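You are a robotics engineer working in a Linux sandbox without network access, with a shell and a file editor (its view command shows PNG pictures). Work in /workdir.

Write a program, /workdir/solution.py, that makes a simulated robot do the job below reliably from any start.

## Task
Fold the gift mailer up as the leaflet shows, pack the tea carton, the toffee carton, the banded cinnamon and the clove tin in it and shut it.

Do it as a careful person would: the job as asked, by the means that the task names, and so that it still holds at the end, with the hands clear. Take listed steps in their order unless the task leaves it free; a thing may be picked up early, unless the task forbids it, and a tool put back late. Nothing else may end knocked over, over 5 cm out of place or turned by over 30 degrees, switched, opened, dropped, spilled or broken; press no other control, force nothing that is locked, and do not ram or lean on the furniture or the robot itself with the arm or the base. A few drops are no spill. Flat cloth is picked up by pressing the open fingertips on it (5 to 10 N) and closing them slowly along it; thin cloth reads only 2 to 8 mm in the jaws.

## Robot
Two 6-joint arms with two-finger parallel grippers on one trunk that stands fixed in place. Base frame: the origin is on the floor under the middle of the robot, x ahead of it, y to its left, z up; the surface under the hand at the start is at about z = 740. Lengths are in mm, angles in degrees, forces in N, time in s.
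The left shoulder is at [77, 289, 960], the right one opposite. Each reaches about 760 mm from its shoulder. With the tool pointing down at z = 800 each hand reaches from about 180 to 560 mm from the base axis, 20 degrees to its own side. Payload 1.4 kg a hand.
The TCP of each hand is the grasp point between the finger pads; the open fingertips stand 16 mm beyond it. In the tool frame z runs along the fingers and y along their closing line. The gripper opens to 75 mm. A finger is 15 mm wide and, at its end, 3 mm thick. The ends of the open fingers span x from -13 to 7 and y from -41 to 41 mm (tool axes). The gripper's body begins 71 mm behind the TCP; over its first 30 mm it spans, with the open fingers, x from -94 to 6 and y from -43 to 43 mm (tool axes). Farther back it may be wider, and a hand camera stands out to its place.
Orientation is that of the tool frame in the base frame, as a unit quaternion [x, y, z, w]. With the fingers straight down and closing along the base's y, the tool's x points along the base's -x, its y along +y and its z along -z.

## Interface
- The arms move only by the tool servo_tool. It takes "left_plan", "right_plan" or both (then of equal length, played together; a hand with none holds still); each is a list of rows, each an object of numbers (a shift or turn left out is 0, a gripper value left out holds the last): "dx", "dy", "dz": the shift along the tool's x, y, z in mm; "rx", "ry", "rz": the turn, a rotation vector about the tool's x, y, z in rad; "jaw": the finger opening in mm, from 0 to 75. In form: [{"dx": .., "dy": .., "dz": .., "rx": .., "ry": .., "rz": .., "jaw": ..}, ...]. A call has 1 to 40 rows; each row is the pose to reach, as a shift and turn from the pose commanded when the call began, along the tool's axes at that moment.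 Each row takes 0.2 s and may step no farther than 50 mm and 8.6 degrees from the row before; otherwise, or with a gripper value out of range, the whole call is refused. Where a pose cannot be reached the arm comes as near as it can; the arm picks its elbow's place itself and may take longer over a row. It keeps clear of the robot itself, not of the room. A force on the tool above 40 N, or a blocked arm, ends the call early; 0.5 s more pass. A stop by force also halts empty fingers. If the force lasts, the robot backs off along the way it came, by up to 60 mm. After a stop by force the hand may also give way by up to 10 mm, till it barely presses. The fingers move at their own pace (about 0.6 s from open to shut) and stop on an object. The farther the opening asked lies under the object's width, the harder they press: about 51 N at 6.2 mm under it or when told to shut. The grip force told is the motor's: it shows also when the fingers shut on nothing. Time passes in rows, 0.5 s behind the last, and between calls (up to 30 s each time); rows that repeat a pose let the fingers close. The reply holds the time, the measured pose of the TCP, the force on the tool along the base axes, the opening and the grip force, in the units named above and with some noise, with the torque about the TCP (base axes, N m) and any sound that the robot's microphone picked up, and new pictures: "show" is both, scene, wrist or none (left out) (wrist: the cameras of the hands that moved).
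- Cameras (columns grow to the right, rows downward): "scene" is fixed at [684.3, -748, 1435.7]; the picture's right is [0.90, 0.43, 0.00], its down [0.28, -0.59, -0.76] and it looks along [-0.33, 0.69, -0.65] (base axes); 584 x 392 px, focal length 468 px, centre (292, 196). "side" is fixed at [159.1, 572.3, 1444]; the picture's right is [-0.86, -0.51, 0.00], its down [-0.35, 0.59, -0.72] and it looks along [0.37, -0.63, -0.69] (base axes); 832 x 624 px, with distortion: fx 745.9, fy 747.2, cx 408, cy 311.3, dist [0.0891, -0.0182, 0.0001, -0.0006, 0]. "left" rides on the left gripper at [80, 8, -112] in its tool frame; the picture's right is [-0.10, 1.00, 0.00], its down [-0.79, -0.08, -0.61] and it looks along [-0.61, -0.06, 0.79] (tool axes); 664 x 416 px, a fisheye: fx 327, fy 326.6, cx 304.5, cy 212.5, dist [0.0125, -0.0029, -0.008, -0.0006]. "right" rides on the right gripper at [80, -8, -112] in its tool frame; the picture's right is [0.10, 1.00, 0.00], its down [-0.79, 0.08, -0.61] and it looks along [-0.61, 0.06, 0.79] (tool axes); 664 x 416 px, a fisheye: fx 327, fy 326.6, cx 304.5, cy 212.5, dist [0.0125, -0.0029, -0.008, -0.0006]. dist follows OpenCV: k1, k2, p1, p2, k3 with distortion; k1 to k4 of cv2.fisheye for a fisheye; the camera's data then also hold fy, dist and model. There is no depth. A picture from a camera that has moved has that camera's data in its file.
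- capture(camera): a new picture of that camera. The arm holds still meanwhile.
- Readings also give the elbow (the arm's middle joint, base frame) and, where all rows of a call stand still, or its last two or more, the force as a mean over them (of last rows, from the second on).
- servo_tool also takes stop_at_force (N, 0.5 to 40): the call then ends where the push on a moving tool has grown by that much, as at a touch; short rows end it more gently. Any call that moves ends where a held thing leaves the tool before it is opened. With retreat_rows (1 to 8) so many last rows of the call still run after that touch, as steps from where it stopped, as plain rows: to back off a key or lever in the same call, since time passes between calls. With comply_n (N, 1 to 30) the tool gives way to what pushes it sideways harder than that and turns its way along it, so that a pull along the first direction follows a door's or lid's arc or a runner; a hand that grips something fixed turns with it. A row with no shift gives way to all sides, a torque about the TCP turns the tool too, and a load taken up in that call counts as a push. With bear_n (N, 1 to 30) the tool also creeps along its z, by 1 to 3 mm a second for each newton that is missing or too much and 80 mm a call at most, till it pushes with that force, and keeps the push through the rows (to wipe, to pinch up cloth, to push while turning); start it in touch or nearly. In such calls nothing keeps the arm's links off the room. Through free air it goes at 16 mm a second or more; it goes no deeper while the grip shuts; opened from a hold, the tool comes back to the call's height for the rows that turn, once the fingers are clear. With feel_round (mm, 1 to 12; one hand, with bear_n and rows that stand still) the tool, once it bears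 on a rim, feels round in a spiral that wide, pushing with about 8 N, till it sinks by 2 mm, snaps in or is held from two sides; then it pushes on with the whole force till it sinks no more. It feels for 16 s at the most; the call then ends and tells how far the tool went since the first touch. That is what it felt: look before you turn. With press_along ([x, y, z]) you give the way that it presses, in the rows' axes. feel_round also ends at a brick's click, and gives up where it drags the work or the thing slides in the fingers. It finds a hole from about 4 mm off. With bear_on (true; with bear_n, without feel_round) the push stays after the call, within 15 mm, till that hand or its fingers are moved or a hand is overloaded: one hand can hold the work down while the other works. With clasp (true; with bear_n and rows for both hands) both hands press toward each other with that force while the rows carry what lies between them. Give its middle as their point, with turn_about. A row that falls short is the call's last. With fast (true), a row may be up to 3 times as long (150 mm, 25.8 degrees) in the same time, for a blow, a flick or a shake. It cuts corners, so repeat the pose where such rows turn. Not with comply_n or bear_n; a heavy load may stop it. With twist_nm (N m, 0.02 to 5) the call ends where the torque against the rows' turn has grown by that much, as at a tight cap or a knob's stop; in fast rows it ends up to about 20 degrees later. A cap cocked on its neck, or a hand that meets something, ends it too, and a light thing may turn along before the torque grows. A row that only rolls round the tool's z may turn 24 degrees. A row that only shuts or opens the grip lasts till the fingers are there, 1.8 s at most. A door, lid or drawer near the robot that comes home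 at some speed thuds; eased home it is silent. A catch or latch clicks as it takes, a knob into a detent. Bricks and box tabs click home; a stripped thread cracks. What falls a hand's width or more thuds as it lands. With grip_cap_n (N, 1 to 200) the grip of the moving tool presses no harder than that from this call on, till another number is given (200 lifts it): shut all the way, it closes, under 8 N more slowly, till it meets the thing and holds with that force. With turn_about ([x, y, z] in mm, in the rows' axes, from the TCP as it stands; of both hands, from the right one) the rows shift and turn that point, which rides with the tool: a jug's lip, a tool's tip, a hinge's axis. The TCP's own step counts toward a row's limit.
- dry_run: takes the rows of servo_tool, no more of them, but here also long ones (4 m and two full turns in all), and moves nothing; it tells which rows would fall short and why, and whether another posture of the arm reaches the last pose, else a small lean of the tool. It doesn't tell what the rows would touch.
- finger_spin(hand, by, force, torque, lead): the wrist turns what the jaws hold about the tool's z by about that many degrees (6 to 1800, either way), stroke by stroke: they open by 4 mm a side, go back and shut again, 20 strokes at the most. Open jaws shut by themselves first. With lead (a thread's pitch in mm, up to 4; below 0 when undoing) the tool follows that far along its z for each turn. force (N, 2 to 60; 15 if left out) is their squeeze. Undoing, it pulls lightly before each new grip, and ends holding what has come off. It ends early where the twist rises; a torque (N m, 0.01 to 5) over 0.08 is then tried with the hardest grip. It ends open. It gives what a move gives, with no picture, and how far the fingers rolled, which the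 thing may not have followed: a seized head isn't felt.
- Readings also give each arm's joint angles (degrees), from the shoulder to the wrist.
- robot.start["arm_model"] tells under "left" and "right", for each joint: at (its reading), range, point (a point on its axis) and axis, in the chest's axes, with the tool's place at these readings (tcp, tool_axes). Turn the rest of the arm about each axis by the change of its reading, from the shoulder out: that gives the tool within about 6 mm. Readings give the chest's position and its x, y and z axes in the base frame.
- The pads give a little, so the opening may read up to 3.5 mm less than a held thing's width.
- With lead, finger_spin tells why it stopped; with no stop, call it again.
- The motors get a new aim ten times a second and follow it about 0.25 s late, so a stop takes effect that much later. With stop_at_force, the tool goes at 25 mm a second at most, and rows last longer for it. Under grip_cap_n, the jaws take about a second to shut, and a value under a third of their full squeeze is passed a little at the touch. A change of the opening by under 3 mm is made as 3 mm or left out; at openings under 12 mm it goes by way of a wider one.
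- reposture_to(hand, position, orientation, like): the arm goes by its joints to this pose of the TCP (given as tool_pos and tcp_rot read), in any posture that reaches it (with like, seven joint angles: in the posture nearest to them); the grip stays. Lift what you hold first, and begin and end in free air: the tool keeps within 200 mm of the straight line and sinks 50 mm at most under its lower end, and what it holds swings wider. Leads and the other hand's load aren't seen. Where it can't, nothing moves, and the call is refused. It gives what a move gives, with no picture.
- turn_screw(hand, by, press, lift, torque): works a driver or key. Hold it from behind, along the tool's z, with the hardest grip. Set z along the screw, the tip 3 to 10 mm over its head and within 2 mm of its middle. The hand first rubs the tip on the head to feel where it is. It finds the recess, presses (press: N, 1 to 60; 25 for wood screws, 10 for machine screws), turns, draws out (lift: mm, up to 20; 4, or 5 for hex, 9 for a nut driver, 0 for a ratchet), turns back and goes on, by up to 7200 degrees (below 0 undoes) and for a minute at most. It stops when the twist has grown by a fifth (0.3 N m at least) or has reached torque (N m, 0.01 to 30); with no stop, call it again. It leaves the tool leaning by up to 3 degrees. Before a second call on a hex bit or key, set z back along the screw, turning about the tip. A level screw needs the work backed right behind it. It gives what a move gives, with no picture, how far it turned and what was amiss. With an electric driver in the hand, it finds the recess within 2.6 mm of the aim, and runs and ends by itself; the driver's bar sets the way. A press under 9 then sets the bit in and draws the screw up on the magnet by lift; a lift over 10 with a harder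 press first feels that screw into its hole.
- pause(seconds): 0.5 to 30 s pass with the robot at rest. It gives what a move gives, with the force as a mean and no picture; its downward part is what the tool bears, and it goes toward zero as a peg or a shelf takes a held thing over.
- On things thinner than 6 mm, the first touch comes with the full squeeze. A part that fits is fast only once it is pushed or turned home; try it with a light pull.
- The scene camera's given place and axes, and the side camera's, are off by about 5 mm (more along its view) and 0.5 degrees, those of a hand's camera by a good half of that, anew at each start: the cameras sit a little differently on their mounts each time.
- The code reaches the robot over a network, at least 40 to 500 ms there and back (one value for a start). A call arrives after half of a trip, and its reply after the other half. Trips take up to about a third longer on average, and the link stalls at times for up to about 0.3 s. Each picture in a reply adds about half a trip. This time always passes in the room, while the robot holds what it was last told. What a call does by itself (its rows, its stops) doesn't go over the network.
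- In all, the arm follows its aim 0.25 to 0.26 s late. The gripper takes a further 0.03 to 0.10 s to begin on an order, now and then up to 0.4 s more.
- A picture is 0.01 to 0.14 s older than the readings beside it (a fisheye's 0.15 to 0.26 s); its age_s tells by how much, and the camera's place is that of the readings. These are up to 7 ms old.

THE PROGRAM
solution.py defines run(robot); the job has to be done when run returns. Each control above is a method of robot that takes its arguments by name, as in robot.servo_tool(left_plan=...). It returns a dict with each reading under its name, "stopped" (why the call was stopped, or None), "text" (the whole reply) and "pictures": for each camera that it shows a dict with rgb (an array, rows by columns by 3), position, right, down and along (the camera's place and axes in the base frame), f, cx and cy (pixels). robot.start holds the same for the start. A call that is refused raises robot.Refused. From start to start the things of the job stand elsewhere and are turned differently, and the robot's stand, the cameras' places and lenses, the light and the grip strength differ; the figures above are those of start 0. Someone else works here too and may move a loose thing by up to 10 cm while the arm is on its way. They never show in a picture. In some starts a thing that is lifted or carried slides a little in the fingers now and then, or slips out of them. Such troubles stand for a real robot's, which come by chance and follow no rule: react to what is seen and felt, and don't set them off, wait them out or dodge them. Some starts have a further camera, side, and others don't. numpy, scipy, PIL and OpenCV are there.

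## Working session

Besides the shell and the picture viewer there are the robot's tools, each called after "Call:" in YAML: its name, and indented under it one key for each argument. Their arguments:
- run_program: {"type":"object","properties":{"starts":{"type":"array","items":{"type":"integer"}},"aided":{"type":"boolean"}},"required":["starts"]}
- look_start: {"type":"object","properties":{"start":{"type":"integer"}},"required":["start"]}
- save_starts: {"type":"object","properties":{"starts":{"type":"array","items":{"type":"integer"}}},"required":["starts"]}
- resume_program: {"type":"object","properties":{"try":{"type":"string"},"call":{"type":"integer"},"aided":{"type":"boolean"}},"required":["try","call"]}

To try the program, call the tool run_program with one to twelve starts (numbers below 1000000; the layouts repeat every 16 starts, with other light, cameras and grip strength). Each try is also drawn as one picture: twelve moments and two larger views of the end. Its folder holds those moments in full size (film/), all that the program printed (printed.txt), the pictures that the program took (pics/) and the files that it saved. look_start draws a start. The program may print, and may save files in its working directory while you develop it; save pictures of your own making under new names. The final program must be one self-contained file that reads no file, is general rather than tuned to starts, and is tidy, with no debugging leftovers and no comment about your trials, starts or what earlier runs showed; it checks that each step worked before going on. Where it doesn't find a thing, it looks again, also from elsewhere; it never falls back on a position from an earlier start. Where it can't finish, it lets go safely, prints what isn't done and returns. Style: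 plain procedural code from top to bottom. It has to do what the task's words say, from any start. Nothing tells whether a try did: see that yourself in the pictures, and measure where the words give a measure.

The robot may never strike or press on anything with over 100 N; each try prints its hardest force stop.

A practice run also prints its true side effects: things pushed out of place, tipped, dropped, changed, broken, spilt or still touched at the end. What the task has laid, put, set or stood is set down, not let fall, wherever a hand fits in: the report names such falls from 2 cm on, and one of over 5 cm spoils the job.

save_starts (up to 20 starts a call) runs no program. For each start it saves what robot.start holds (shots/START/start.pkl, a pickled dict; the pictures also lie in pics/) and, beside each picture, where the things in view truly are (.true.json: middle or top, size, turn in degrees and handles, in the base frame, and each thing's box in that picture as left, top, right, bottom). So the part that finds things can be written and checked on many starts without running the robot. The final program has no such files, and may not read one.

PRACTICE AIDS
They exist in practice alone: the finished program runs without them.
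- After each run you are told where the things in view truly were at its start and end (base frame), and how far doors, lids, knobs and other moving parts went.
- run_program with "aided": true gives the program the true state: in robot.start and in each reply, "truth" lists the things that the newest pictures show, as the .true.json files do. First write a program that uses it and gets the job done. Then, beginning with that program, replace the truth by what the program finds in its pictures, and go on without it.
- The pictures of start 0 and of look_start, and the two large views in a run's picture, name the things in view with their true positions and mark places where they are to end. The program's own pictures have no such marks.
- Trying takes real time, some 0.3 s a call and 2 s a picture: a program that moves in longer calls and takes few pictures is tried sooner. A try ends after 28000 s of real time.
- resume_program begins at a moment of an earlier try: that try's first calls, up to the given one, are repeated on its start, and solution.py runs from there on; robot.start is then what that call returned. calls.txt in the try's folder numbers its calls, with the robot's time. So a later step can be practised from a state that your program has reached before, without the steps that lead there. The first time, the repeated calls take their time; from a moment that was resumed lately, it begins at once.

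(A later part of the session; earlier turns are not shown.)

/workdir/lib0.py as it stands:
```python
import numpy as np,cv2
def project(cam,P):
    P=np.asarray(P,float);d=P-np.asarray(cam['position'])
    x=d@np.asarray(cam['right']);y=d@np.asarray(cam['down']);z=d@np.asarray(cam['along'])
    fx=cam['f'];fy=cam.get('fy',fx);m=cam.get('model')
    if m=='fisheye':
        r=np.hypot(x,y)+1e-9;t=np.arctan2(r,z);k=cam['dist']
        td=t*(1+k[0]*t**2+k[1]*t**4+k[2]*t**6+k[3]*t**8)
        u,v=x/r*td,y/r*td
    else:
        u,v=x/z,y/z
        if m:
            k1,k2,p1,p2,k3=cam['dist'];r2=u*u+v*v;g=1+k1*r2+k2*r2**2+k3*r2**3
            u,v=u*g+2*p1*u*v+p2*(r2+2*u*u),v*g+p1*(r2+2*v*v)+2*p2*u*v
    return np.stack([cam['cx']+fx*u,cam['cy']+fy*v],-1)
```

View /tmp/g.png

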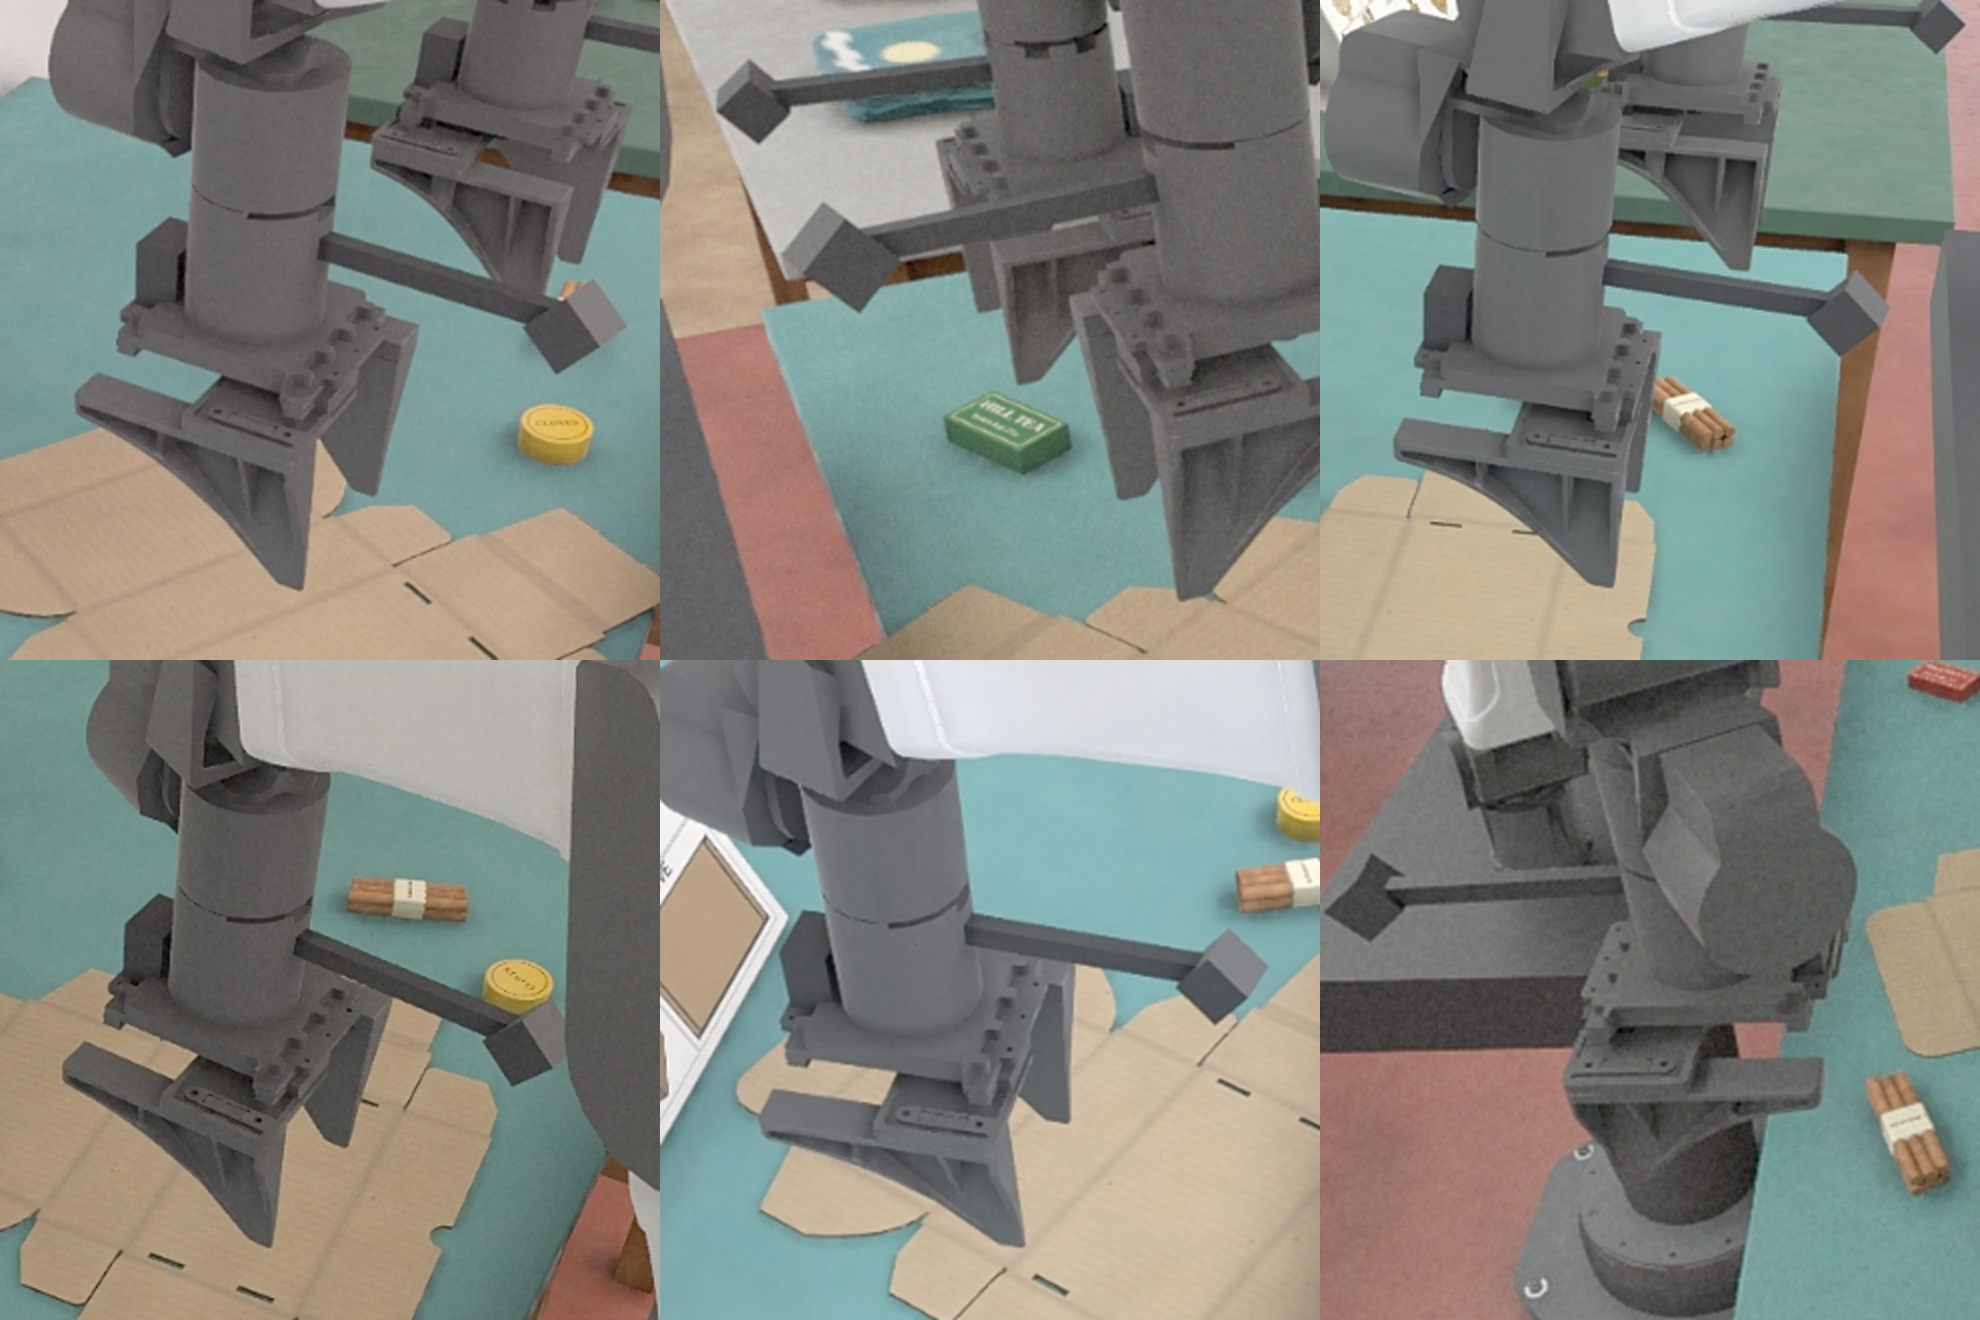

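```bash
cd /workdir; cat > solution.py <<'E'
import numpy as np, pickle, os
from scipy.spatial.transform import Rotation as Rot

def down(yaw, pitch=0., roll=0.):
    return Rot.from_euler('z', yaw, degrees=True) * Rot.from_euler('y', 180 - pitch, degrees=True) * Rot.from_euler('x', roll, degrees=True)

def run(robot):
    print(os.getcwd(), os.listdir('.'))
    s = robot.start
    cmd = {h: (np.array(s[h + '_tool_pos']), Rot.from_quat(s[h + '_tcp_rot'])) for h in ('left', 'right')}
    log = []
    def move(h, p, R, jaw=None, show='none', **kw):
        p0, R0 = cmd[h]
        d = R0.inv().apply(np.array(p) - p0); rv = (R0.inv() * R).as_rotvec()
        n = int(max(np.linalg.norm(d) / 30, np.degrees(np.linalg.norm(rv)) / 7)) + 1
        rows = [dict(zip(('dx', 'dy', 'dz', 'rx', 'ry', 'rz'), map(float, np.r_[d, rv] * (i + 1) / n))) for i in range(n)]
        rows += rows[-1:] * 2
        if jaw is not None:
            for r in rows: r['jaw'] = jaw
        r = robot.servo_tool(**{h + '_plan': rows}, show=show, **kw)
        cmd[h] = (np.array(p, float), R)
        e = np.array(r[h + '_tool_pos']) - p
        print(h, p, 'err', e.round(1), np.degrees((Rot.from_quat(r[h + '_tcp_rot']) * R.inv()).as_rotvec()).round(1), r[h + '_force'], r[h+'_joint angles'], r['stopped'], r['clock'])
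        log.append((h, p, R.as_quat(), r))
        return r
    r = move('left', [300, 300, 950], down(0), show='wrist')
    print(r['text']); print(r.keys())
    for p, R, j in [([400, -80, 900], down(0), 75), ([400, -80, 830], down(0), 0), ([400, -200, 830], down(40), 0), ([380, 0, 800], down(60, 20), 0), ([450, -80, 830], down(90, 0), 75),
                 ([450, -80, 830], down(45, 0, 30), 40), ([450, -80, 830], down(45, 0, -30), 0), ([520, -80, 830], down(20, 30), 0), ([330, -150, 830], down(0, -20), 0), ([330, -150, 830], down(-60, 0), 0), ([300, -300, 950], down(0), 75)]:
        r = move('right', p, R, jaw=j, show='both')
    for p, R, j in [([400, -20, 900], down(0), 75), ([400, -20, 830], down(0), 0), ([400, 100, 830], down(-40), 0), ([380, -100, 800], down(-60, 20), 0), ([420, -20, 830], down(-90, 0), 75),
                 ([420, -20, 830], down(-45, 0, 30), 40), ([420, -20, 830], down(-45, 0, -30), 0), ([520, -20, 830], down(-20, 30), 0), ([330, 50, 830], down(0, -20), 0), ([330, 50, 830], down(60, 0), 0), ([300, 300, 950], down(0), 75)]:
        r = move('left', p, R, jaw=j, show='both')
    print(r['text'])
    r = move('left', [330, 130, 780], down(0), jaw=0)
    r = move('left', [330, 130, 740], down(0), jaw=0, stop_at_force=5)
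    print(r['text'])
    r = robot.servo_tool(left_plan=[{}] * 3); print(r['text'])
    r = robot.servo_tool(left_plan=[{'dz': -20}] * 3); print(r['text'])
    r = robot.dry_run(left_plan=[{'dx': -400}]); print(r)
    r = robot.capture(camera='side'); print(r['text'], r.keys())
    pickle.dump(log, open('log.pkl', 'wb'))
E
```

```text
(no output)
```

Call:
run_program:
  starts: [0]
  aided: true

```text
start 0: the program ran to its end; ended at 74 s after 29 calls; force stops 0; side effects: none; picture: runs/002_start0/film.png
truly, at the start (base frame, mm): gift mailer middle [407.0, -79.0, 741.0], turned -86.0 degrees; tea carton middle [349.0, 224.0, 750.0], turned -67.0 degrees; gift mailer inside top [411.0, -79.0, 743.0], turned -86.0 degrees; toffee carton middle [481.0, 204.0, 749.0], turned -55.0 degrees; banded cinnamon middle [443.0, -408.0, 749.0], turned 21.0 degrees; clove tin middle [331.0, -341.0, 749.0], turned -28.0 degrees; gift mailer left front ear middle [312.0, 40.0, 741.0], turned to -0.0 degrees (shut 90.0, open 0.0); gift mailer left wall top middle [396.0, 90.0, 741.0], turned to 0.0 degrees (shut 90.0, open 0.0); gift mailer left inner wall middle [394.0, 124.0, 741.0], turned to 0.0 degrees (shut 90.0, open 0.0); gift mailer left outer wall middle [398.0, 55.0, 741.0], turned to -0.0 degrees (shut 90.0, open 0.0); gift mailer right front ear middle [329.0, -210.0, 741.0], turned to -0.0 degrees (shut 90.0, open 0.0); gift mailer left back ear middle [485.0, 51.0, 741.0], turned to 0.0 degrees (shut 90.0, open 0.0); gift mailer right outer wall middle [416.0, -214.0, 741.0], turned to -0.0 degrees (shut 90.0, open 0.0); gift mailer right wall top middle [418.0, -249.0, 741.0], turned to 0.0 degrees (shut 90.0, open 0.0); gift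 mailer right inner wall middle [420.0, -283.0, 741.0], turned to 0.0 degrees (shut 90.0, open 0.0); gift mailer front wall middle [319.0, -85.0, 741.0], turned to 0.0 degrees (shut 90.0, open 0.0)
truly, at the end (base frame, mm): gift mailer middle [407.0, -79.0, 741.0], turned -86.0 degrees; tea carton middle [349.0, 224.0, 750.0], turned -67.0 degrees; gift mailer inside top [411.0, -79.0, 743.0], turned -86.0 degrees; toffee carton middle [481.0, 204.0, 749.0], turned -55.0 degrees; banded cinnamon middle [443.0, -408.0, 749.0], turned 21.0 degrees; clove tin middle [331.0, -341.0, 749.0], turned -28.0 degrees; gift mailer left inner wall middle [394.0, 124.0, 741.0], turned to 0.0 degrees (shut 90.0, open 0.0); gift mailer left wall top middle [396.0, 90.0, 741.0], turned to 0.0 degrees (shut 90.0, open 0.0); gift mailer left outer wall middle [398.0, 55.0, 741.0], turned to -0.0 degrees (shut 90.0, open 0.0); gift mailer left back ear middle [485.0, 51.0, 741.0], turned to 0.0 degrees (shut 90.0, open 0.0); gift mailer left lid wing middle [574.0, 47.0, 741.0], turned to 0.0 degrees (shut 90.0, open 0.0); gift mailer left front ear middle [312.0, 40.0, 741.0], turned to -0.0 degrees (shut 90.0, open 0.0); gift mailer right front ear middle [329.0, -210.0, 741.0], turned to -0.0 degrees (shut 90.0, open 0.0); gift mailer back wall middle [495.0, -74.0, 741.0], turned to -0.0 degrees (shut 90.0, open 0.0); gift mailer right inner wall middle [420.0, -283.0, 741.0], turned to 0.0 degrees (shut 90.0, open 0.0); gift mailer right wall top middle [418.0, -249.0, 741.0], turned to 0.0 degrees (shut 90.0, open 0.0)
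truly, parts that move: gift mailer left front ear turns from 90 (shut) to 0 (open) degrees: -0 at the start, -0 to -0 on the way, -0 at the end; gift mailer left wall top turns from 90 (shut) to 0 (open) degrees: 0 at the start, 0 to 0 on the way, 0 at the end; gift mailer left inner wall turns from 90 (shut) to 0 (open) degrees: 0 at the start, 0 to 0 on the way, 0 at the end; gift mailer left outer wall turns from 90 (shut) to 0 (open) degrees: -0 at the start, -0 to -0 on the way, -0 at the end; gift mailer right front ear turns from 90 (shut) to 0 (open) degrees: -0 at the start, -0 to -0 on the way, -0 at the end; gift mailer left back ear turns from 90 (shut) to 0 (open) degrees: 0 at the start, 0 to 0 on the way, 0 at the end; gift mailer right outer wall turns from 90 (shut) to 0 (open) degrees: -0 at the start, -0 to -0 on the way, -0 at the end; gift mailer right wall top turns from 90 (shut) to 0 (open) degrees: 0 at the start, 0 to 0 on the way, 0 at the end
 'tilt': 0, 'foot_top_z': [740.0, 758.0]}, {'name': 'banded cinnamon', 'centre': [443.0, -408.0, 749.0], 'size': [90.0, 28.0, 19.0], 'yaw': 21.0, 'tilt': 0, 'foot_top_z': [740.0, 759.0]}, {'name': 'clove tin', 'centre': [331.0, -341.0, 749.0], 'size': [48.0, 48.0, 19.0], 'yaw': -28.0, 'tilt': 0, 'foot_top_z': [740.0, 759.0]}, {'name': 'gift mailer left inner wall', 'centre': [394.0, 124.0, 741.0], 'handles': [[392.0, 148.0, 741.0]], 'moves': 'turns', 'axis': [1.0, 0.06, 0.0], 'pivot': [396.0, 93.0, 741.0], 'now': 0.0, 'shut_open': [90.0, 0.0]}, {'name': 'gift mailer left wall top', 'centre': [396.0, 90.0, 741.0], 'moves': 'turns', 'axis': [1.0, 0.06, 0.0], 'pivot': [396.0, 87.0, 741.0], 'now': 0.0, 'shut_open': [90.0, 0.0]}, {'name': 'gift mailer left outer wall', 'centre': [398.0, 55.0, 741.0], 'moves':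 'turns', 'axis': [1.0, 0.06, 0.0], 'pivot': [400.0, 24.0, 741.0], 'now': -0.0, 'shut_open': [90.0, 0.0]}, {'name': 'gift mailer left back ear', 'centre': [485.0, 51.0, 741.0], 'handles': [[480.0, 70.0, 741.0]], 'moves': 'turns', 'axis': [1.0, 0.06, 0.0], 'pivot': [489.0, 26.0, 741.0], 'now': 0.0, 'shut_open': [90.0, 0.0]}, {'name': 'gift mailer left lid wing', 'centre': [574.0, 47.0, 741.0], 'handles': [[584.0, 71.0, 741.0]], 'moves': 'turns', 'axis': [1.0, 0.06, 0.0], 'pivot': [573.0, 24.0, 741.0], 'now': 0.0, 'shut_open': [90.0, 0.0]}, {'name': 'gift mailer left front ear', 'centre': [312.0, 40.0, 741.0], 'handles': [[315.0, 59.0, 741.0]], 'moves': 'turns', 'axis': [1.0, 0.06, 0.0], 'pivot': [312.0, 15.0, 741.0], 'now': -0.0, 'shut_open': [90.0, 0.0]}, {'name': 'gift mailer right front ear', 'centre': [329.0, -210.0, 741.0], 'handles': [[334.0, -229.0, 741.0]], 'moves': 'turns', 'axis': [-1.0, -0.06, 0.0], 'pivot': [325.0, -185.0, 741.0], 'now': -0.0, 'shut_open': [90.0, 0.0]}, {'name': 'gift mailer back wall', 'centre': [495.0, -74.0, 741.0], 'moves': 'turns', 'axis': [0.06, -1.0, 0.0], 'pivot': [463.0, -76.0, 741.0], 'now': -0.0, 'shut_open': [90.0, 0.0]}, {'name': 'gift mailer right inner wall', 'centre': [420.0, -283.0, 741.0], 'handles': [[422.0, -306.0, 741.0]], 'moves': 'turns', 'axis': [-1.0, -0.06, 0.0], 'pivot': [418.0, -252.0, 741.0], 'now': 0.0, 'shut_open': [90.0, 0.0]}, {'name': 'gift mailer right wall top', 'centre': [418.0, -249.0, 741.0], 'moves': 'turns', 'axis': [-1.0, -0.06, 0.0], 'pivot': [418.0, -245.0, 741.0], 'now': 0.0, 'shut_open': [90.0, 0.0]}], 'pictures': {}}
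taken dict_keys(['stopped', 'text', 'taken', 'truth', 'pictures'])
```

```bash
cd /workdir; ls -R runs | head -130 | tr '\n' ' '; cut -c1-260 runs/002_start0/printed.txt | head -150; head -5 runs/002_start0/calls.txt | cut -c1-300
```

```text
runs: 002_start0  runs/002_start0: calls.txt film film.png log.pkl pics printed.txt solution.py  runs/002_start0/film: 00_0s.png 01_7s.png 02_13s.png 03_21s.png 04_27s.png 05_33s.png 06_39s.png 07_45s.png 08_49s.png 09_58s.png 10_65s.png 11_74s.png  runs/002_start0/pics: 000_left.json 000_left.png 000_right.json 000_right.png 000_scene.json 000_scene.png 000_side.json 000_side.png 001_left.json 001_left.png 002_right.json 002_right.png 002_scene.json 002_scene.png 003_right.json 003_right.png 003_scene.json 003_scene.png 004_right.json 004_right.png 004_scene.json 004_scene.png 005_right.json 005_right.png 005_scene.json 005_scene.png 006_right.json 006_right.png 006_scene.json 006_scene.png 007_right.json 007_right.png 007_scene.json 007_scene.png 008_right.json 008_right.png 008_scene.json 008_scene.png 009_right.json 009_right.png 009_scene.json 009_scene.png 010_right.json 010_right.png 010_scene.json 010_scene.png 011_right.json 011_right.png 011_scene.json 011_scene.png 012_right.json 012_right.png 012_scene.json 012_scene.png 013_left.json 013_left.png 013_scene.json 013_scene.png 014_left.json 014_left.png 014_scene.json 014_scene.png 015_left.json 015_left.png 015_scene.json 015_scene.png 016_left.json 016_left.png 016_scene.json 016_scene.png 017_left.json 017_left.png 017_scene.json 017_scene.png 018_left.json 018_left.png 018_scene.json 018_scene.png 019_left.json 019_left.png 019_scene.json 019_scene.png 020_left.json 020_left.png 020_scene.json 020_scene.png 021_left.json 021_left.png 021_scene.json 021_scene.png 022_left.json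 022_left.png 022_scene.json 022_scene.png 023_left.json 023_left.png 023_scene.json 023_scene.png 030_side.json 030_side.png /workdir/runs/002_start0 ['.link', 'solution.py', 'printed.txt', 'pics']
left [300, 300, 950] err [-0.1  0.1  0. ] [0.7 0.5 0.5] [3.7, -0.2, 1.6] [0.3, 3.4, 0.0, 108.0, 69.0, 90.7, 0.8] None 2.5
clock: 2.5
left_tool_pos: [299.9, 300.1, 950.0]
left_tcp_rot: [-0.004, 1.0, 0.006, -0.004]
left_force: [3.7, -0.2, 1.6]
left_mean force: [4.4, 0.0, 1.81]
left_moment: [0.06, 0.08, 0.06]
left_grip_width: 75.0
left_grasp_force: 0.1
left_joint angles: [0.3, 3.4, 0.0, 108.0, 69.0, 90.7, 0.8]
left_elbow: [96.1, 300.1, 1224.1]
right_tool_pos: [318.7, -233.4, 994.5]
right_tcp_rot: [0.0, 1.0, 0.008, 0.004]
right_force: [0.6, 0.3, 0.8]
right_mean force: [-0.24, -0.13, 0.12]
right_moment: [-0.01, -0.03, -0.01]
right_grip_width: 75.0
right_grasp_force: 0.1
right_joint angles: [12.0, 7.7, 0.0, 93.1, 78.6, 89.3, 12.0]
right_elbow: [114.0, -287.9, 1222.1]
left joints allow a turn about the tool's z of: [120.0, -120.0]
chest position: [-0.1, -0.1, 960.0]
chest axes: [[1.0, 0.0, 0.0], [0.0, 1.0, 0.0], [0.0, 0.0, 1.0]]
dict_keys(['stopped', 'text', 'clock', 'left_tool_pos', 'left_tcp_rot', 'left_force', 'left_mean force', 'left_moment', 'left_grip_width', 'left_grasp_force', 'left_joint angles', 'left_elbow', 'right_tool_pos', 'right_tcp_rot', 'right_force', 'right_mean forc
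right [400, -80, 900] err [-1.7 -0.8  4.1] [ 0.7 -0.2  0.5] [-8.5, -5.5, -1.9] [29.7, 39.3, 0.0, 69.0, 71.2, 89.5, 29.3] None 5.2
right [400, -80, 830] err [1.1 1.1 8.7] [ 0.9 -0.5  0.2] [-0.7, -0.5, 2.0] [29.7, 42.9, 0.0, 78.0, 58.2, 89.4, 29.5] None 7.2
right [400, -200, 830] err [-1.9  2.1 -4.1] [-0.1  0.9 -0.2] [3.4, 2.6, -1.1] [19.2, 35.0, 0.0, 94.8, 51.1, 89.8, -20.6] None 9.8
right [380, 0, 800] err [ 1.3 -3.5  3.5] [-0.4 -0.4 -0.1] [-1.3, -2.1, 0.9] [42.3, 37.1, 0.0, 96.6, 27.1, 84.7, -16.7] None 12.6
right [450, -80, 830] err [-1.7  4.1  2.9] [ 1.  -0.2 -0.1] [-6.4, -3.9, 0.3] [34.3, 50.2, 0.0, 66.2, 62.9, 89.2, -55.5] None 15.2
right [450, -80, 830] err [1.1 0.1 3.1] [ 0.8 -0.1  0.3] [-5.5, -6.4, 0.1] [40.3, 52.2, 0.0, 67.5, 56.8, 119.3, -5.7] None 18.2
right [450, -80, 830] err [ 9.6  6.2 -3.6] [-3.  -7.2 -0.2] [-7.0, -1.6, -2.0] [23.6, 70.9, 0.0, 30.9, 84.2, 67.8, -23.2] None 21.0
right [520, -80, 830] err [-3.2 -1.7 -4. ] [-4.2 -2.6  0.4] [4.6, 1.5, -3.5] [27.8, 41.0, 0.0, 87.3, 21.3, 98.0, 4.0] None 24.0
right [330, -150, 830] err [ 1.8  0.7 -6.1] [-3.9 -4.9  0.8] [1.7, 0.8, 0.0] [24.3, 39.8, 0.0, 92.0, 63.5, 87.5, 23.9] None 27.0
right [330, -150, 830] err [-2.9 -0.3 -6.9] [-3.7 -2.7  0.4] [4.2, 0.9, -1.0] [23.5, 17.5, 0.0, 121.5, 39.9, 94.4, 83.1] None 30.2
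right [300, -300, 950] err [-9.6  8.  -2.3] [-4.2 -3.4 -0.1] [0.4, 0.6, -2.7] [4.3, -1.9, 0.0, 113.4, 65.4, 94.5, 4.3] None 33.4
left [400, -20, 900] err [-0.9  1.4 -2.3] [-0.3  0.  -0. ] [7.9, -5.8, 1.6] [39.7, 60.4, 0.0, 32.5, 86.9, 89.8, 39.6] None 37.2
left [400, -20, 830] err [-1.5  0.9 -0.7] [ 0.3  0.7 -0.1] [4.3, -3.2, -0.2] [39.8, 60.5, 0.0, 48.0, 72.2, 89.8, 39.7] None 39.3
left [400, 100, 830] err [-2.8  0.5 -4.8] [0.5 0.8 0.1] [1.8, -2.3, 0.3] [31.5, 43.7, 0.0, 80.0, 57.3, 90.0, -8.2] None 41.9
left [380, -100, 800] err [-0.2  3.6  4.5] [0.2 0.  0.9] [-4.6, 6.6, 0.5] [50.9, 52.3, 0.0, 68.9, 39.1, 87.3, -7.8] None 44.7
left [420, -20, 830] err [-1.4 -3.6  4.6] [-1.1  0.   0.2] [-4.9, 4.3, -0.8] [45.5, 64.3, 0.0, 39.2, 75.7, 89.3, -44.4] None 47.3
left [420, -20, 830] err [-1.8  1.8 -2.2] [  8.9 -21.8 -33.7] [0.8, -1.5, -0.5] [42.4, 74.9, 0.0, 19.8, 87.6, 83.2, -37.4] None 49.4
left [420, -20, 830] err [-2.1  2.2 -4.8] [  8.5 -21.1 -32.6] [1.8, -3.5, -0.4] [58.2, 46.6, 0.0, 92.7, 14.6, 137.0, -30.8] None 52.6
left [520, -20, 830] err [-27.8 -49.7  23.5] [ 10.  -20.9 -33.1] [-2.6, 1.4, -1.4] [45.0, 43.6, 0.0, 83.4, 9.0, 100.5, -18.5] None 55.4
left [330, 50, 830] err [56.6 37.4 -6.9] [  8.5 -22.9 -33.6] [-2.0, 1.8, 0.5] [38.3, 44.4, 0.0, 80.3, 57.3, 104.1, 7.0] None 58.4
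left [330, 50, 830] err [ 50.5  39.5 -15.7] [  8.6 -20.5 -33.7] [3.3, -2.5, -0.9] [33.8, 24.2, 0.0, 115.0, 23.6, 103.7, 57.6] None 61.6
left [300, 300, 950] err [137.5  10.6  25.3] [  9.1 -20.9 -32.5] [0.1, -1.2, -2.7] [3.5, 10.8, 0.0, 95.0, 52.1, 94.0, -30.2] None 65.1
clock: 65.1
left_tool_pos: [437.5, 310.6, 975.3]
left_tcp_rot: [0.278, 0.941, 0.078, 0.179]
left_force: [0.1, -1.2, -2.7]
left_mean force: [-1.96, -0.71, -3.61]
left_moment: [0.04, -0.08, 0.06]
left_grip_width: 75.0
left_grasp_force: 0.1
left_joint angles: [3.5, 10.8, 0.0, 95.0, 52.1, 94.0, -30.2]
left_elbow: [129.0, 296.1, 1219.0]
right_tool_pos: [291.7, -292.4, 949.5]
right_tcp_rot: [0.002, 0.999, -0.036, 0.033]
right_force: [1.4, 0.8, -1.5]
right_mean force: [0.88, 0.53, -1.05]
right_moment: [-0.06, -0.06, -0.06]
right_grip_width: 74.4
right_grasp_force: 0.2
right_joint angles: [4.2, -2.1, 0.0, 113.1, 65.4, 94.4, 4.3]
right_elbow: [70.0, -298.9, 1224.1]
left joints allow a turn about the tool's z of: [90.0, -150.0]
chest position: [-0.1, -0.1, 960.0]
chest axes: [[1.0, 0.0, 0.0], [0.0, 1.0, 0.0], [0.0, 0.0, 1.0]]
left [330, 130, 780] err [109.5  29.1  13.8] [  8.2 -21.1 -33.2] [-4.0, 2.7, 1.4] [25.9, 32.8, 0.0, 107.7, 19.9, 101.1, -9.6] None 68.3
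left [330, 130, 740] err [117.9  27.   28.4] [  8.3 -21.  -33. ] [3.1, -1.5, -1.3] [25.7, 37.8, 0.0, 106.4, 16.4, 101.1, -9.6] stopped in row 2 (left hand): the force on the tool changed by as much as was asked; the commanded pose now lies on the row's line, a
clock: 70.4
left_tool_pos: [447.9, 157.0, 768.4]
left_tcp_rot: [0.282, 0.94, 0.071, 0.18]
left_force: [3.1, -1.5, -1.3]
left_moment: [-0.01, -0.02, 0.01]
left_grip_width: 0.0
left_grasp_force: 39.5
left_joint angles: [25.7, 37.8, 0.0, 106.4, 16.4, 101.1, -9.6]
left_elbow: [224.0, 221.0, 1169.0]
right_tool_pos: [292.1, -292.6, 949.5]
right_tcp_rot: [0.001, 0.999, -0.037, 0.034]
right_force: [0.3, 0.2, -0.1]
right_moment: [0.01, -0.03, 0.0]
right_grip_width: 74.4
right_grasp_force: 0.1
right_joint angles: [4.3, -2.1, 0.0, 113.1, 65.4, 94.5, 4.3]
right_elbow: [70.0, -298.9, 1224.1]
left joints allow a turn about the tool's z of: [110.0, -130.0]
chest position: [-0.1, -0.1, 960.0]
chest axes: [[1.0, 0.0, 0.0], [0.0, 1.0, 0.0], [0.0, 0.0, 1.0]]
stopped in row 2 (left hand): the force on the tool changed by as much as was asked; the commanded pose now lies on the row's line, as far along as the tool got
clock: 71.8
left_tool_pos: [447.9, 157.1, 768.4]
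left_tcp_rot: [0.282, 0.94, 0.071, 0.18]
left_force: [2.5, -1.6, -0.6]
left_mean force: [3.13, -1.36, -1.36]
left_moment: [-0.02, -0.02, -0.01]
left_grip_width: 0.0
left_grasp_force: 39.5
left_joint angles: [25.7, 37.8, 0.0, 106.4, 16.3, 101.1, -9.6]
left_elbow: [224.0, 221.0, 1169.0]
right_tool_pos: [292.0, -292.6, 949.6]
right_tcp_rot: [0.001, 0.999, -0.037, 0.034]
right_force: [0.0, 0.8, 0.0]
right_mean force: [-0.17, -0.01, -0.44]
right_moment: [-0.03, -0.02, 0.03]
right_grip_width: 74.4
right_grasp_force: 0.0
right_joint angles: [4.3, -2.1, 0.0, 113.1, 65.4, 94.5, 4.3]
right_elbow: [70.0, -298.9, 1224.1]
left joints allow a turn about the tool's z of: [110.0, -130.0]
chest position: [-0.1, -0.1, 960.0]
chest axes: [[1.0, 0.0, 0.0], [0.0, 1.0, 0.0], [0.0, 0.0, 1.0]]
clock: 73.1
left_tool_pos: [442.7, 157.5, 785.3]
left_tcp_rot: [0.283, 0.939, 0.07, 0.181]
left_force: [4.0, -1.8, -2.0]
left_mean force: [5.46, -1.79, -2.09]
left_moment: [-0.03, -0.02, -0.05]
left_grip_width: 0.0
left_grasp_force: 39.4
left_joint angles: [25.9, 34.5, 0.0, 107.3, 18.6, 101.1, -9.5]
left_elbow: [212.9, 225.9, 1178.0]
right_tool_pos: [292.1, -292.6, 949.6]
right_tcp_rot: [0.001, 0.999, -0.037, 0.034]
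right_force: [0.4, 0.0, -0.9]
right_mean force: [-0.09, 0.03, -0.22]
right_moment: [0.03, -0.01, -0.05]
right_grip_width: 74.4
right_grasp_force: 0.1
right_joint angles: [4.3, -2.1, 0.0, 113.1, 65.4, 94.5, 4.3]
right_elbow: [70.0, -298.9, 1224.1]
left joints allow a turn about the tool's z of: [110.0, -130.0]
chest position: [-0.1, -0.1, 960.0]
chest axes: [[1.0, 0.0, 0.0], [0.0, 1.0, 0.0], [0.0, 0.0, 1.0]]
{'stopped': None, 'text': "left hand would fall short: row 1 (row 1: the arm can't take that pose from this posture; short by 235.0 mm and 0.0 degrees; no clear posture reaches the last pose from here)", 'left hand would fall short': "row 1 (row 1: the arm can
taken dict_keys(['stopped', 'text', 'taken', 'truth', 'pictures'])
1 2.5 s servo_tool
2 5.2 s servo_tool
3 7.2 s servo_tool
4 9.8 s servo_tool
5 12.6 s servo_tool
```

```bash
cd /workdir; python3 -c "
import cv2,numpy as np
a=[cv2.imread(f'runs/002_start0/pics/{n}.png') for n in ['002_right','003_right','005_right','006_right','007_right','014_left']]
cv2.imwrite('/tmp/g.png',np.vstack([np.hstack(a[:2]),np.hstack(a[2:4]),np.hstack(a[4:])]))
"
```

```text
(no output)
```

View /tmp/g.png

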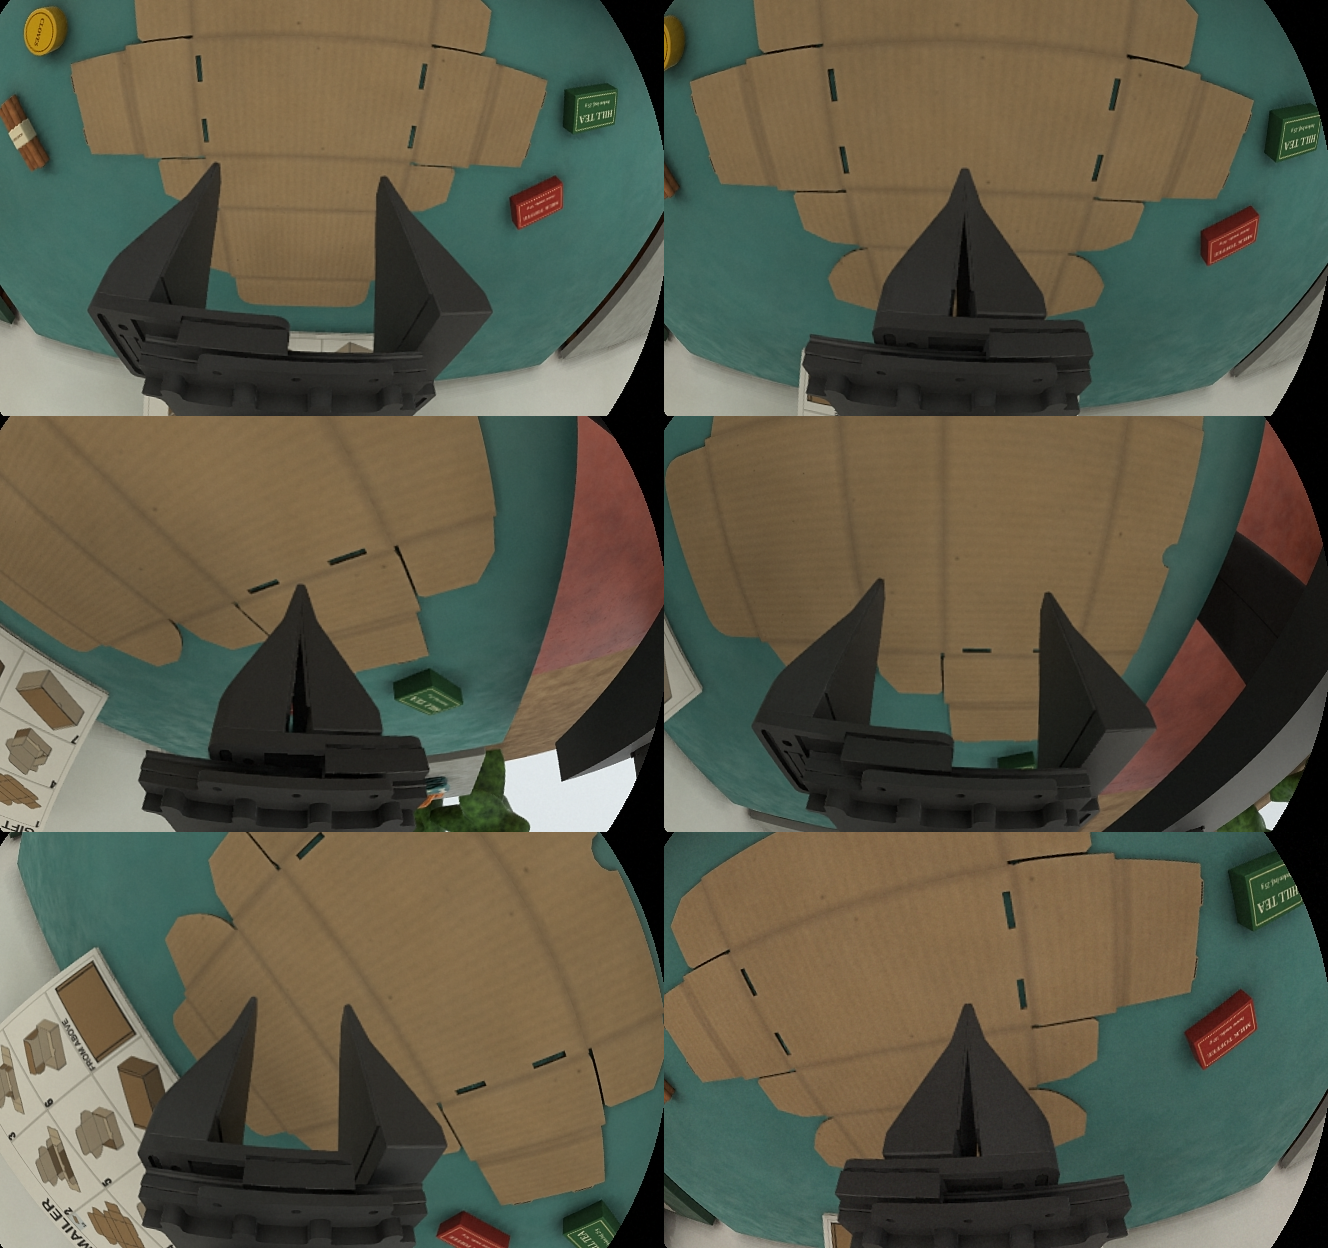

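```bash
cd /workdir; cat >> lib0.py <<'E'
from scipy.spatial.transform import Rotation as Rot
from scipy.optimize import least_squares
from scipy.ndimage import map_coordinates, gaussian_filter, distance_transform_edt
HALF=[(285.5,0),(285.5,66),(282.5,77),(274.5,85),(263.5,88),(229.5,88),(229.5,92),(223,95),(203,146),(172,146),(152,135),(135,118),(124,103),(120,94),(117.5,101),(116,128),(102,150),(60,150),(57,150),(57,166),(54,166),(50,235),
(-50,235),(-54,166),(-57,166),(-57,150),(-60,150),(-102,150),(-116,128),(-117.5,101),(-119.5,100),(-119.5,10),(-116,9),(-110,0)]
def outline(half=HALF):
    return np.array(half+[(u,-v) for u,v in half[-2:0:-1]],float)
def samples(poly,step=4):
    P=[];T=[]
    for a,b in zip(poly,np.roll(poly,-1,0)):
        L=np.linalg.norm(b-a);n=int(L//step)
        for t in (np.arange(n)+.5)/max(n,1): P.append(a+(b-a)*t);T.append((b-a)/L)
    return np.array(P),np.array(T)
def moved(cam,x):
    c=dict(cam);R=Rot.from_rotvec(x[3:6])
    c['position']=np.asarray(cam['position'])+x[:3]
    for k in('right','down','along'):c[k]=R.apply(cam[k])
    return c
def fitcam(cam,Pw,Nw,ranges=(40,25,15,8,5,3,3)):
    rgb=gaussian_filter(cam['rgb'].astype(float),(.7,.7,0))
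    f=(rgb[...,0]-rgb[...,1])/(rgb.sum(2)+20)
    x=np.zeros(6);H,W=f.shape
    for rg in ranges:
        c=moved(cam,x);uv=project(c,Pw);n=project(c,Pw+Nw)-uv;n/=np.linalg.norm(n,axis=1)[:,None]
        s=np.arange(-rg-2,rg+2.01,.5);q=uv[:,None]+n[:,None]*s[None,:,None]
        v=map_coordinates(f,[q[...,1],q[...,0]],order=1,cval=np.nan)
        g=np.nan_to_num(v[:,:-8]-v[:,8:]);ok0=np.nan_to_num(v[:,:-8])>0.03
        ok1=np.nan_to_num(v[:,8:])<-0.04
        g=g*ok0*ok1
        i=g.argmax(1);ok=(g.max(1)>.1)&(i>0)&(i<g.shape[1]-1)
        d=np.nan_to_num(v[:,:-2]-v[:,2:]).clip(0)**2
        w=np.abs(s[1:-1][None]-s[4:-4][i][:,None])<=2.5
        off=(d*w*s[1:-1]).sum(1)/((d*w).sum(1)+1e-12)
        tgt=uv+n*off[:,None]
        fun=lambda x:np.r_[((project(moved(cam,x),Pw[ok])-tgt[ok])*n[ok]).sum(1),x[:3]/30,x[3:]/.1]
        r=least_squares(fun,x,loss='cauchy',f_scale=max(.5,rg/6),x_scale=[1,1,1,.003,.003,.003]);x=r.x
    return x,ok.sum(),np.median(np.abs(r.fun))
def world(P2,m,z):
    a=np.radians(m[2]);R=np.array([[np.cos(a),-np.sin(a)],[np.sin(a),np.cos(a)]])
    q=P2@R.T+m[:2];return np.concatenate([q,np.full(q.shape[:-1]+(1,),z)],-1)
E
cat > /tmp/b.py <<'E'
import sys;sys.path.insert(0,'/workdir')
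from lib0 import *
import pickle
np.set_printoptions(precision=1,suppress=True,linewidth=160)
log=pickle.load(open('runs/002_start0/log.pkl','rb'))
m=np.array([407,-79.3,3.7])
P,T=samples(outline());N=np.c_[T[:,1],-T[:,0]]
Pw=world(P,m,743);Nw=world(P+N,m,743)-Pw
U,V=np.meshgrid(np.arange(260,-260,-.25),np.arange(320,-160,-.25))
G=world(np.stack([V,U],-1),m,743)
acc=0;ws=0;out=[]
for h,p,q,r in log:
    if h not in r['pictures']:continue
    cam=r['pictures'][h]
    x,n,e=fitcam(cam,Pw,Nw)
    R=Rot.from_quat(r[h+'_tcp_rot']);tip=np.array(r[h+'_tool_pos'])
    dt=Rot.from_rotvec(x[3:]).apply(tip-cam['position'])+cam['position']+x[:3]-tip
    print(h,tip,n,round(e,2),'dcam',x[:3],'drot',np.degrees(x[3:]),'tool',np.degrees(R.inv().apply(x[3:])),'dtcp',dt,np.array(r[h+'_joint angles']))
    out.append((h,r,x))
    if n>60 and e<.5:
        c=moved(cam,x);uv=project(c,G).astype(np.float32)
        im=cv2.remap(cam['rgb'],uv[...,0],uv[...,1],cv2.INTER_CUBIC).astype(float)
        bad=(np.ptp(cam['rgb'].astype(int),axis=2)<12).astype(np.uint8);bad=cv2.dilate(cv2.morphologyEx(bad,cv2.MORPH_OPEN,np.ones((5,5))),np.ones((13,13)))
        w=cv2.remap((1-bad).astype(np.float32),uv[...,0],uv[...,1],cv2.INTER_LINEAR)*np.abs(np.gradient(uv[...,0],axis=0)*np.gradient(uv[...,1],axis=1)-np.gradient(uv[...,0],axis=1)*np.gradient(uv[...,1],axis=0))**2
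        acc=acc+im*w[...,None];ws=ws+w
im=(acc/(ws[...,None]+1e-12)).clip(0,255).astype(np.uint8)[...,::-1].copy()
cv2.imwrite('/tmp/avg.png',im)
pickle.dump(out,open('/tmp/fits.pkl','wb'))
big=im.copy()
for u in range(-150,320,10): cv2.line(big,(0,(320-u)*4),(2080,(320-u)*4),(255,255,255) if u%50==0 else (60,60,60),1)
for v in range(-250,260,10): cv2.line(big,((260-v)*4,0),((260-v)*4,1920),(255,255,255) if v%50==0 else (60,60,60),1)
big=cv2.addWeighted(big,.4,im,.6,0)
cv2.polylines(big,[np.int32(np.c_[(260-outline()[:,1])*4,(320-outline()[:,0])*4])],True,(0,0,255),1)
cv2.imwrite('/tmp/avg2.png',big[80:1840,40:1140])
E
python3 /tmp/b.py
```

```text
left [299.9 300.1 950. ] 214 0.24 dcam [ 2.1 -0.5  7.1] drot [ 0.5  0.5 -2.4] tool [-0.5  0.5  2.4] dtcp [ 0.9 -2.7  6.4] [  0.3   3.4   0.  108.   69.   90.7   0.8]
right [398.3 -80.8 904.1] 253 0.37 dcam [3.2 1.6 2.1] drot [-1.2  0.6 -0.5] tool [1.2 0.6 0.5] dtcp [ 2.1 -1.6  1.1] [29.7 39.3  0.  69.  71.2 89.5 29.3]
right [401.1 -78.9 838.7] 264 0.47 dcam [2.8 1.9 2.3] drot [-1.6  0.4 -0.3] tool [1.6 0.4 0.3] dtcp [ 2.1 -1.5  1.5] [29.7 42.9  0.  78.  58.2 89.4 29.5]
right [ 398.1 -197.9  825.9] 261 0.44 dcam [-1.7  6.2  4.5] drot [-1.   0.5 -0.2] tool [0.5 1.1 0.2] dtcp [-2.5  4.   3. ] [ 19.2  35.    0.   94.8  51.1  89.8 -20.6]
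right [381.3  -3.5 803.5] 167 0.34 dcam [ 4.6 -9.   4.5] drot [-1.6  1.   0.4] tool [-0.2  1.9 -0.3] dtcp [  2.6 -10.9   0.8] [ 42.3  37.1   0.   96.6  27.1  84.7 -16.7]
right [448.3 -75.9 832.9] 191 0.2 dcam [-0.7 -1.7  3.4] drot [-0.9  0.7 -0.1] tool [-0.7  0.9  0.1] dtcp [-2.  -3.5  2.1] [ 34.3  50.2   0.   66.2  62.9  89.2 -55.5]
right [451.1 -79.9 833.1] 200 0.36 dcam [ 2.7 -3.6  2.3] drot [-1.1  0.6  0.2] tool [ 0.3  0.9 -0.8] dtcp [ 1.6 -5.1  0.9] [ 40.3  52.2   0.   67.5  56.8 119.3  -5.7]
right [459.6 -73.8 826.4] 179 0.25 dcam [-1.  -2.   4.7] drot [-1.6  1.5  0.1] tool [0.1 2.  0.8] dtcp [-3.7 -4.6  1.4] [ 23.6  70.9   0.   30.9  84.2  67.8 -23.2]
right [516.8 -81.7 826. ] 184 0.37 dcam [ 1.1 -5.2 -0.7] drot [-0.8  1.2  0.2] tool [ 0.1  1.4 -0.4] dtcp [-0.2 -5.6 -3.8] [27.8 41.   0.  87.3 21.3 98.   4. ]
right [ 331.8 -149.3  823.9] 259 0.43 dcam [5.4 0.9 3.5] drot [-1.1  0.5  0.3] tool [ 1.2  0.5 -0. ] dtcp [ 4.3 -1.3  3.1] [24.3 39.8  0.  92.  63.5 87.5 23.9]
right [ 327.1 -150.3  823.1] 193 0.22 dcam [7.1 6.9 2.3] drot [-1.9  1.5 -0.9] tool [ 2.3 -0.9  0.7] dtcp [3.3 2.6 3.5] [ 23.5  17.5   0.  121.5  39.9  94.4  83.1]
right [ 290.4 -292.   947.7] 324 0.4 dcam [ 1.3 10.3  4.6] drot [-0.8  0.9 -0.4] tool [0.9 0.9 0.3] dtcp [-0.4  8.2  3.2] [  4.3  -1.9   0.  113.4  65.4  94.5   4.3]
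left [399.1 -18.6 897.7] 263 0.39 dcam [ 2.4 12.1  0.6] drot [-0.2 -0.8 -2.9] tool [ 0.2 -0.8  2.9] dtcp [3.5 7.6 1.7] [39.7 60.4  0.  32.5 86.9 89.8 39.6]
left [398.5 -19.1 829.3] 231 0.39 dcam [ 2.5 13.3 -5.8] drot [ 0.2  0.  -2.7] tool [-0.3  0.   2.7] dtcp [ 2.1 10.1 -5.9] [39.8 60.5  0.  48.  72.2 89.8 39.7]
left [397.2 100.5 825.2] 268 0.47 dcam [ 2.   1.2 -2. ] drot [ 0.6 -0.2 -2.2] tool [-0.7  0.2  2.2] dtcp [ 0.3  0.4 -2.3] [31.5 43.7  0.  80.  57.3 90.  -8.2]
left [379.8 -96.4 804.5] 210 0.3 dcam [ 8.2  7.4 -3.8] drot [ 1.7 -0.6 -2.3] tool [-0.6  1.1  2.6] dtcp [ 5.2  7.8 -6.2] [50.9 52.3  0.  68.9 39.1 87.3 -7.8]
left [418.6 -23.6 834.6] 185 0.18 dcam [ 3.1 -1.3 -4.9] drot [ 0.9 -0.2 -2.2] tool [-0.2  0.9  2.2] dtcp [ 0.4  0.7 -6.1] [ 45.5  64.3   0.   39.2  75.7  89.3 -44.4]
left [418.2 -18.2 827.8] 185 0.18 dcam [ 6.9  1.  -4.2] drot [ 0.6  0.1 -2.5] tool [0.1 0.9 2.4] dtcp [ 3.1  2.5 -5.1] [ 42.4  74.9   0.   19.8  87.6  83.2 -37.4]
left [417.9 -17.8 825.2] 144 0.31 dcam [ 7.7 -1.   1.8] drot [ 3.8  0.9 -1.2] tool [0.1 1.5 3.8] dtcp [ 5.3  2.  -3.7] [ 58.2  46.6   0.   92.7  14.6 137.  -30.8]
left [492.2 -69.7 853.5] 182 0.32 dcam [ 7.6  7.2 -2.8] drot [ 2.7 -0.5 -2.7] tool [0.5 0.8 3.8] dtcp [ 3.1  4.9 -6.9] [ 45.   43.6   0.   83.4   9.  100.5 -18.5]
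left [386.6  87.4 823.1] 243 0.44 dcam [ 3.9  1.4 -1.1] drot [ 1.   0.4 -2.4] tool [-0.7  0.3  2.5] dtcp [ 2.1  0.2 -2. ] [ 38.3  44.4   0.   80.3  57.3 104.1   7. ]
left [380.5  89.5 814.3] 195 0.3 dcam [ 0.7  8.4 -8. ] drot [ 1.4  0.  -2.9] tool [-0.2 -0.2  3.2] dtcp [ 2.3  4.6 -7.3] [ 33.8  24.2   0.  115.   23.6 103.7  57.6]
left [437.5 310.6 975.3] 227 0.42 dcam [ 2.7 -0.1  3.9] drot [ 1.   0.4 -2.5] tool [0.1 0.3 2.7] dtcp [ 0.1 -2.9  2.3] [  3.5  10.8   0.   95.   52.1  94.  -30.2]
```

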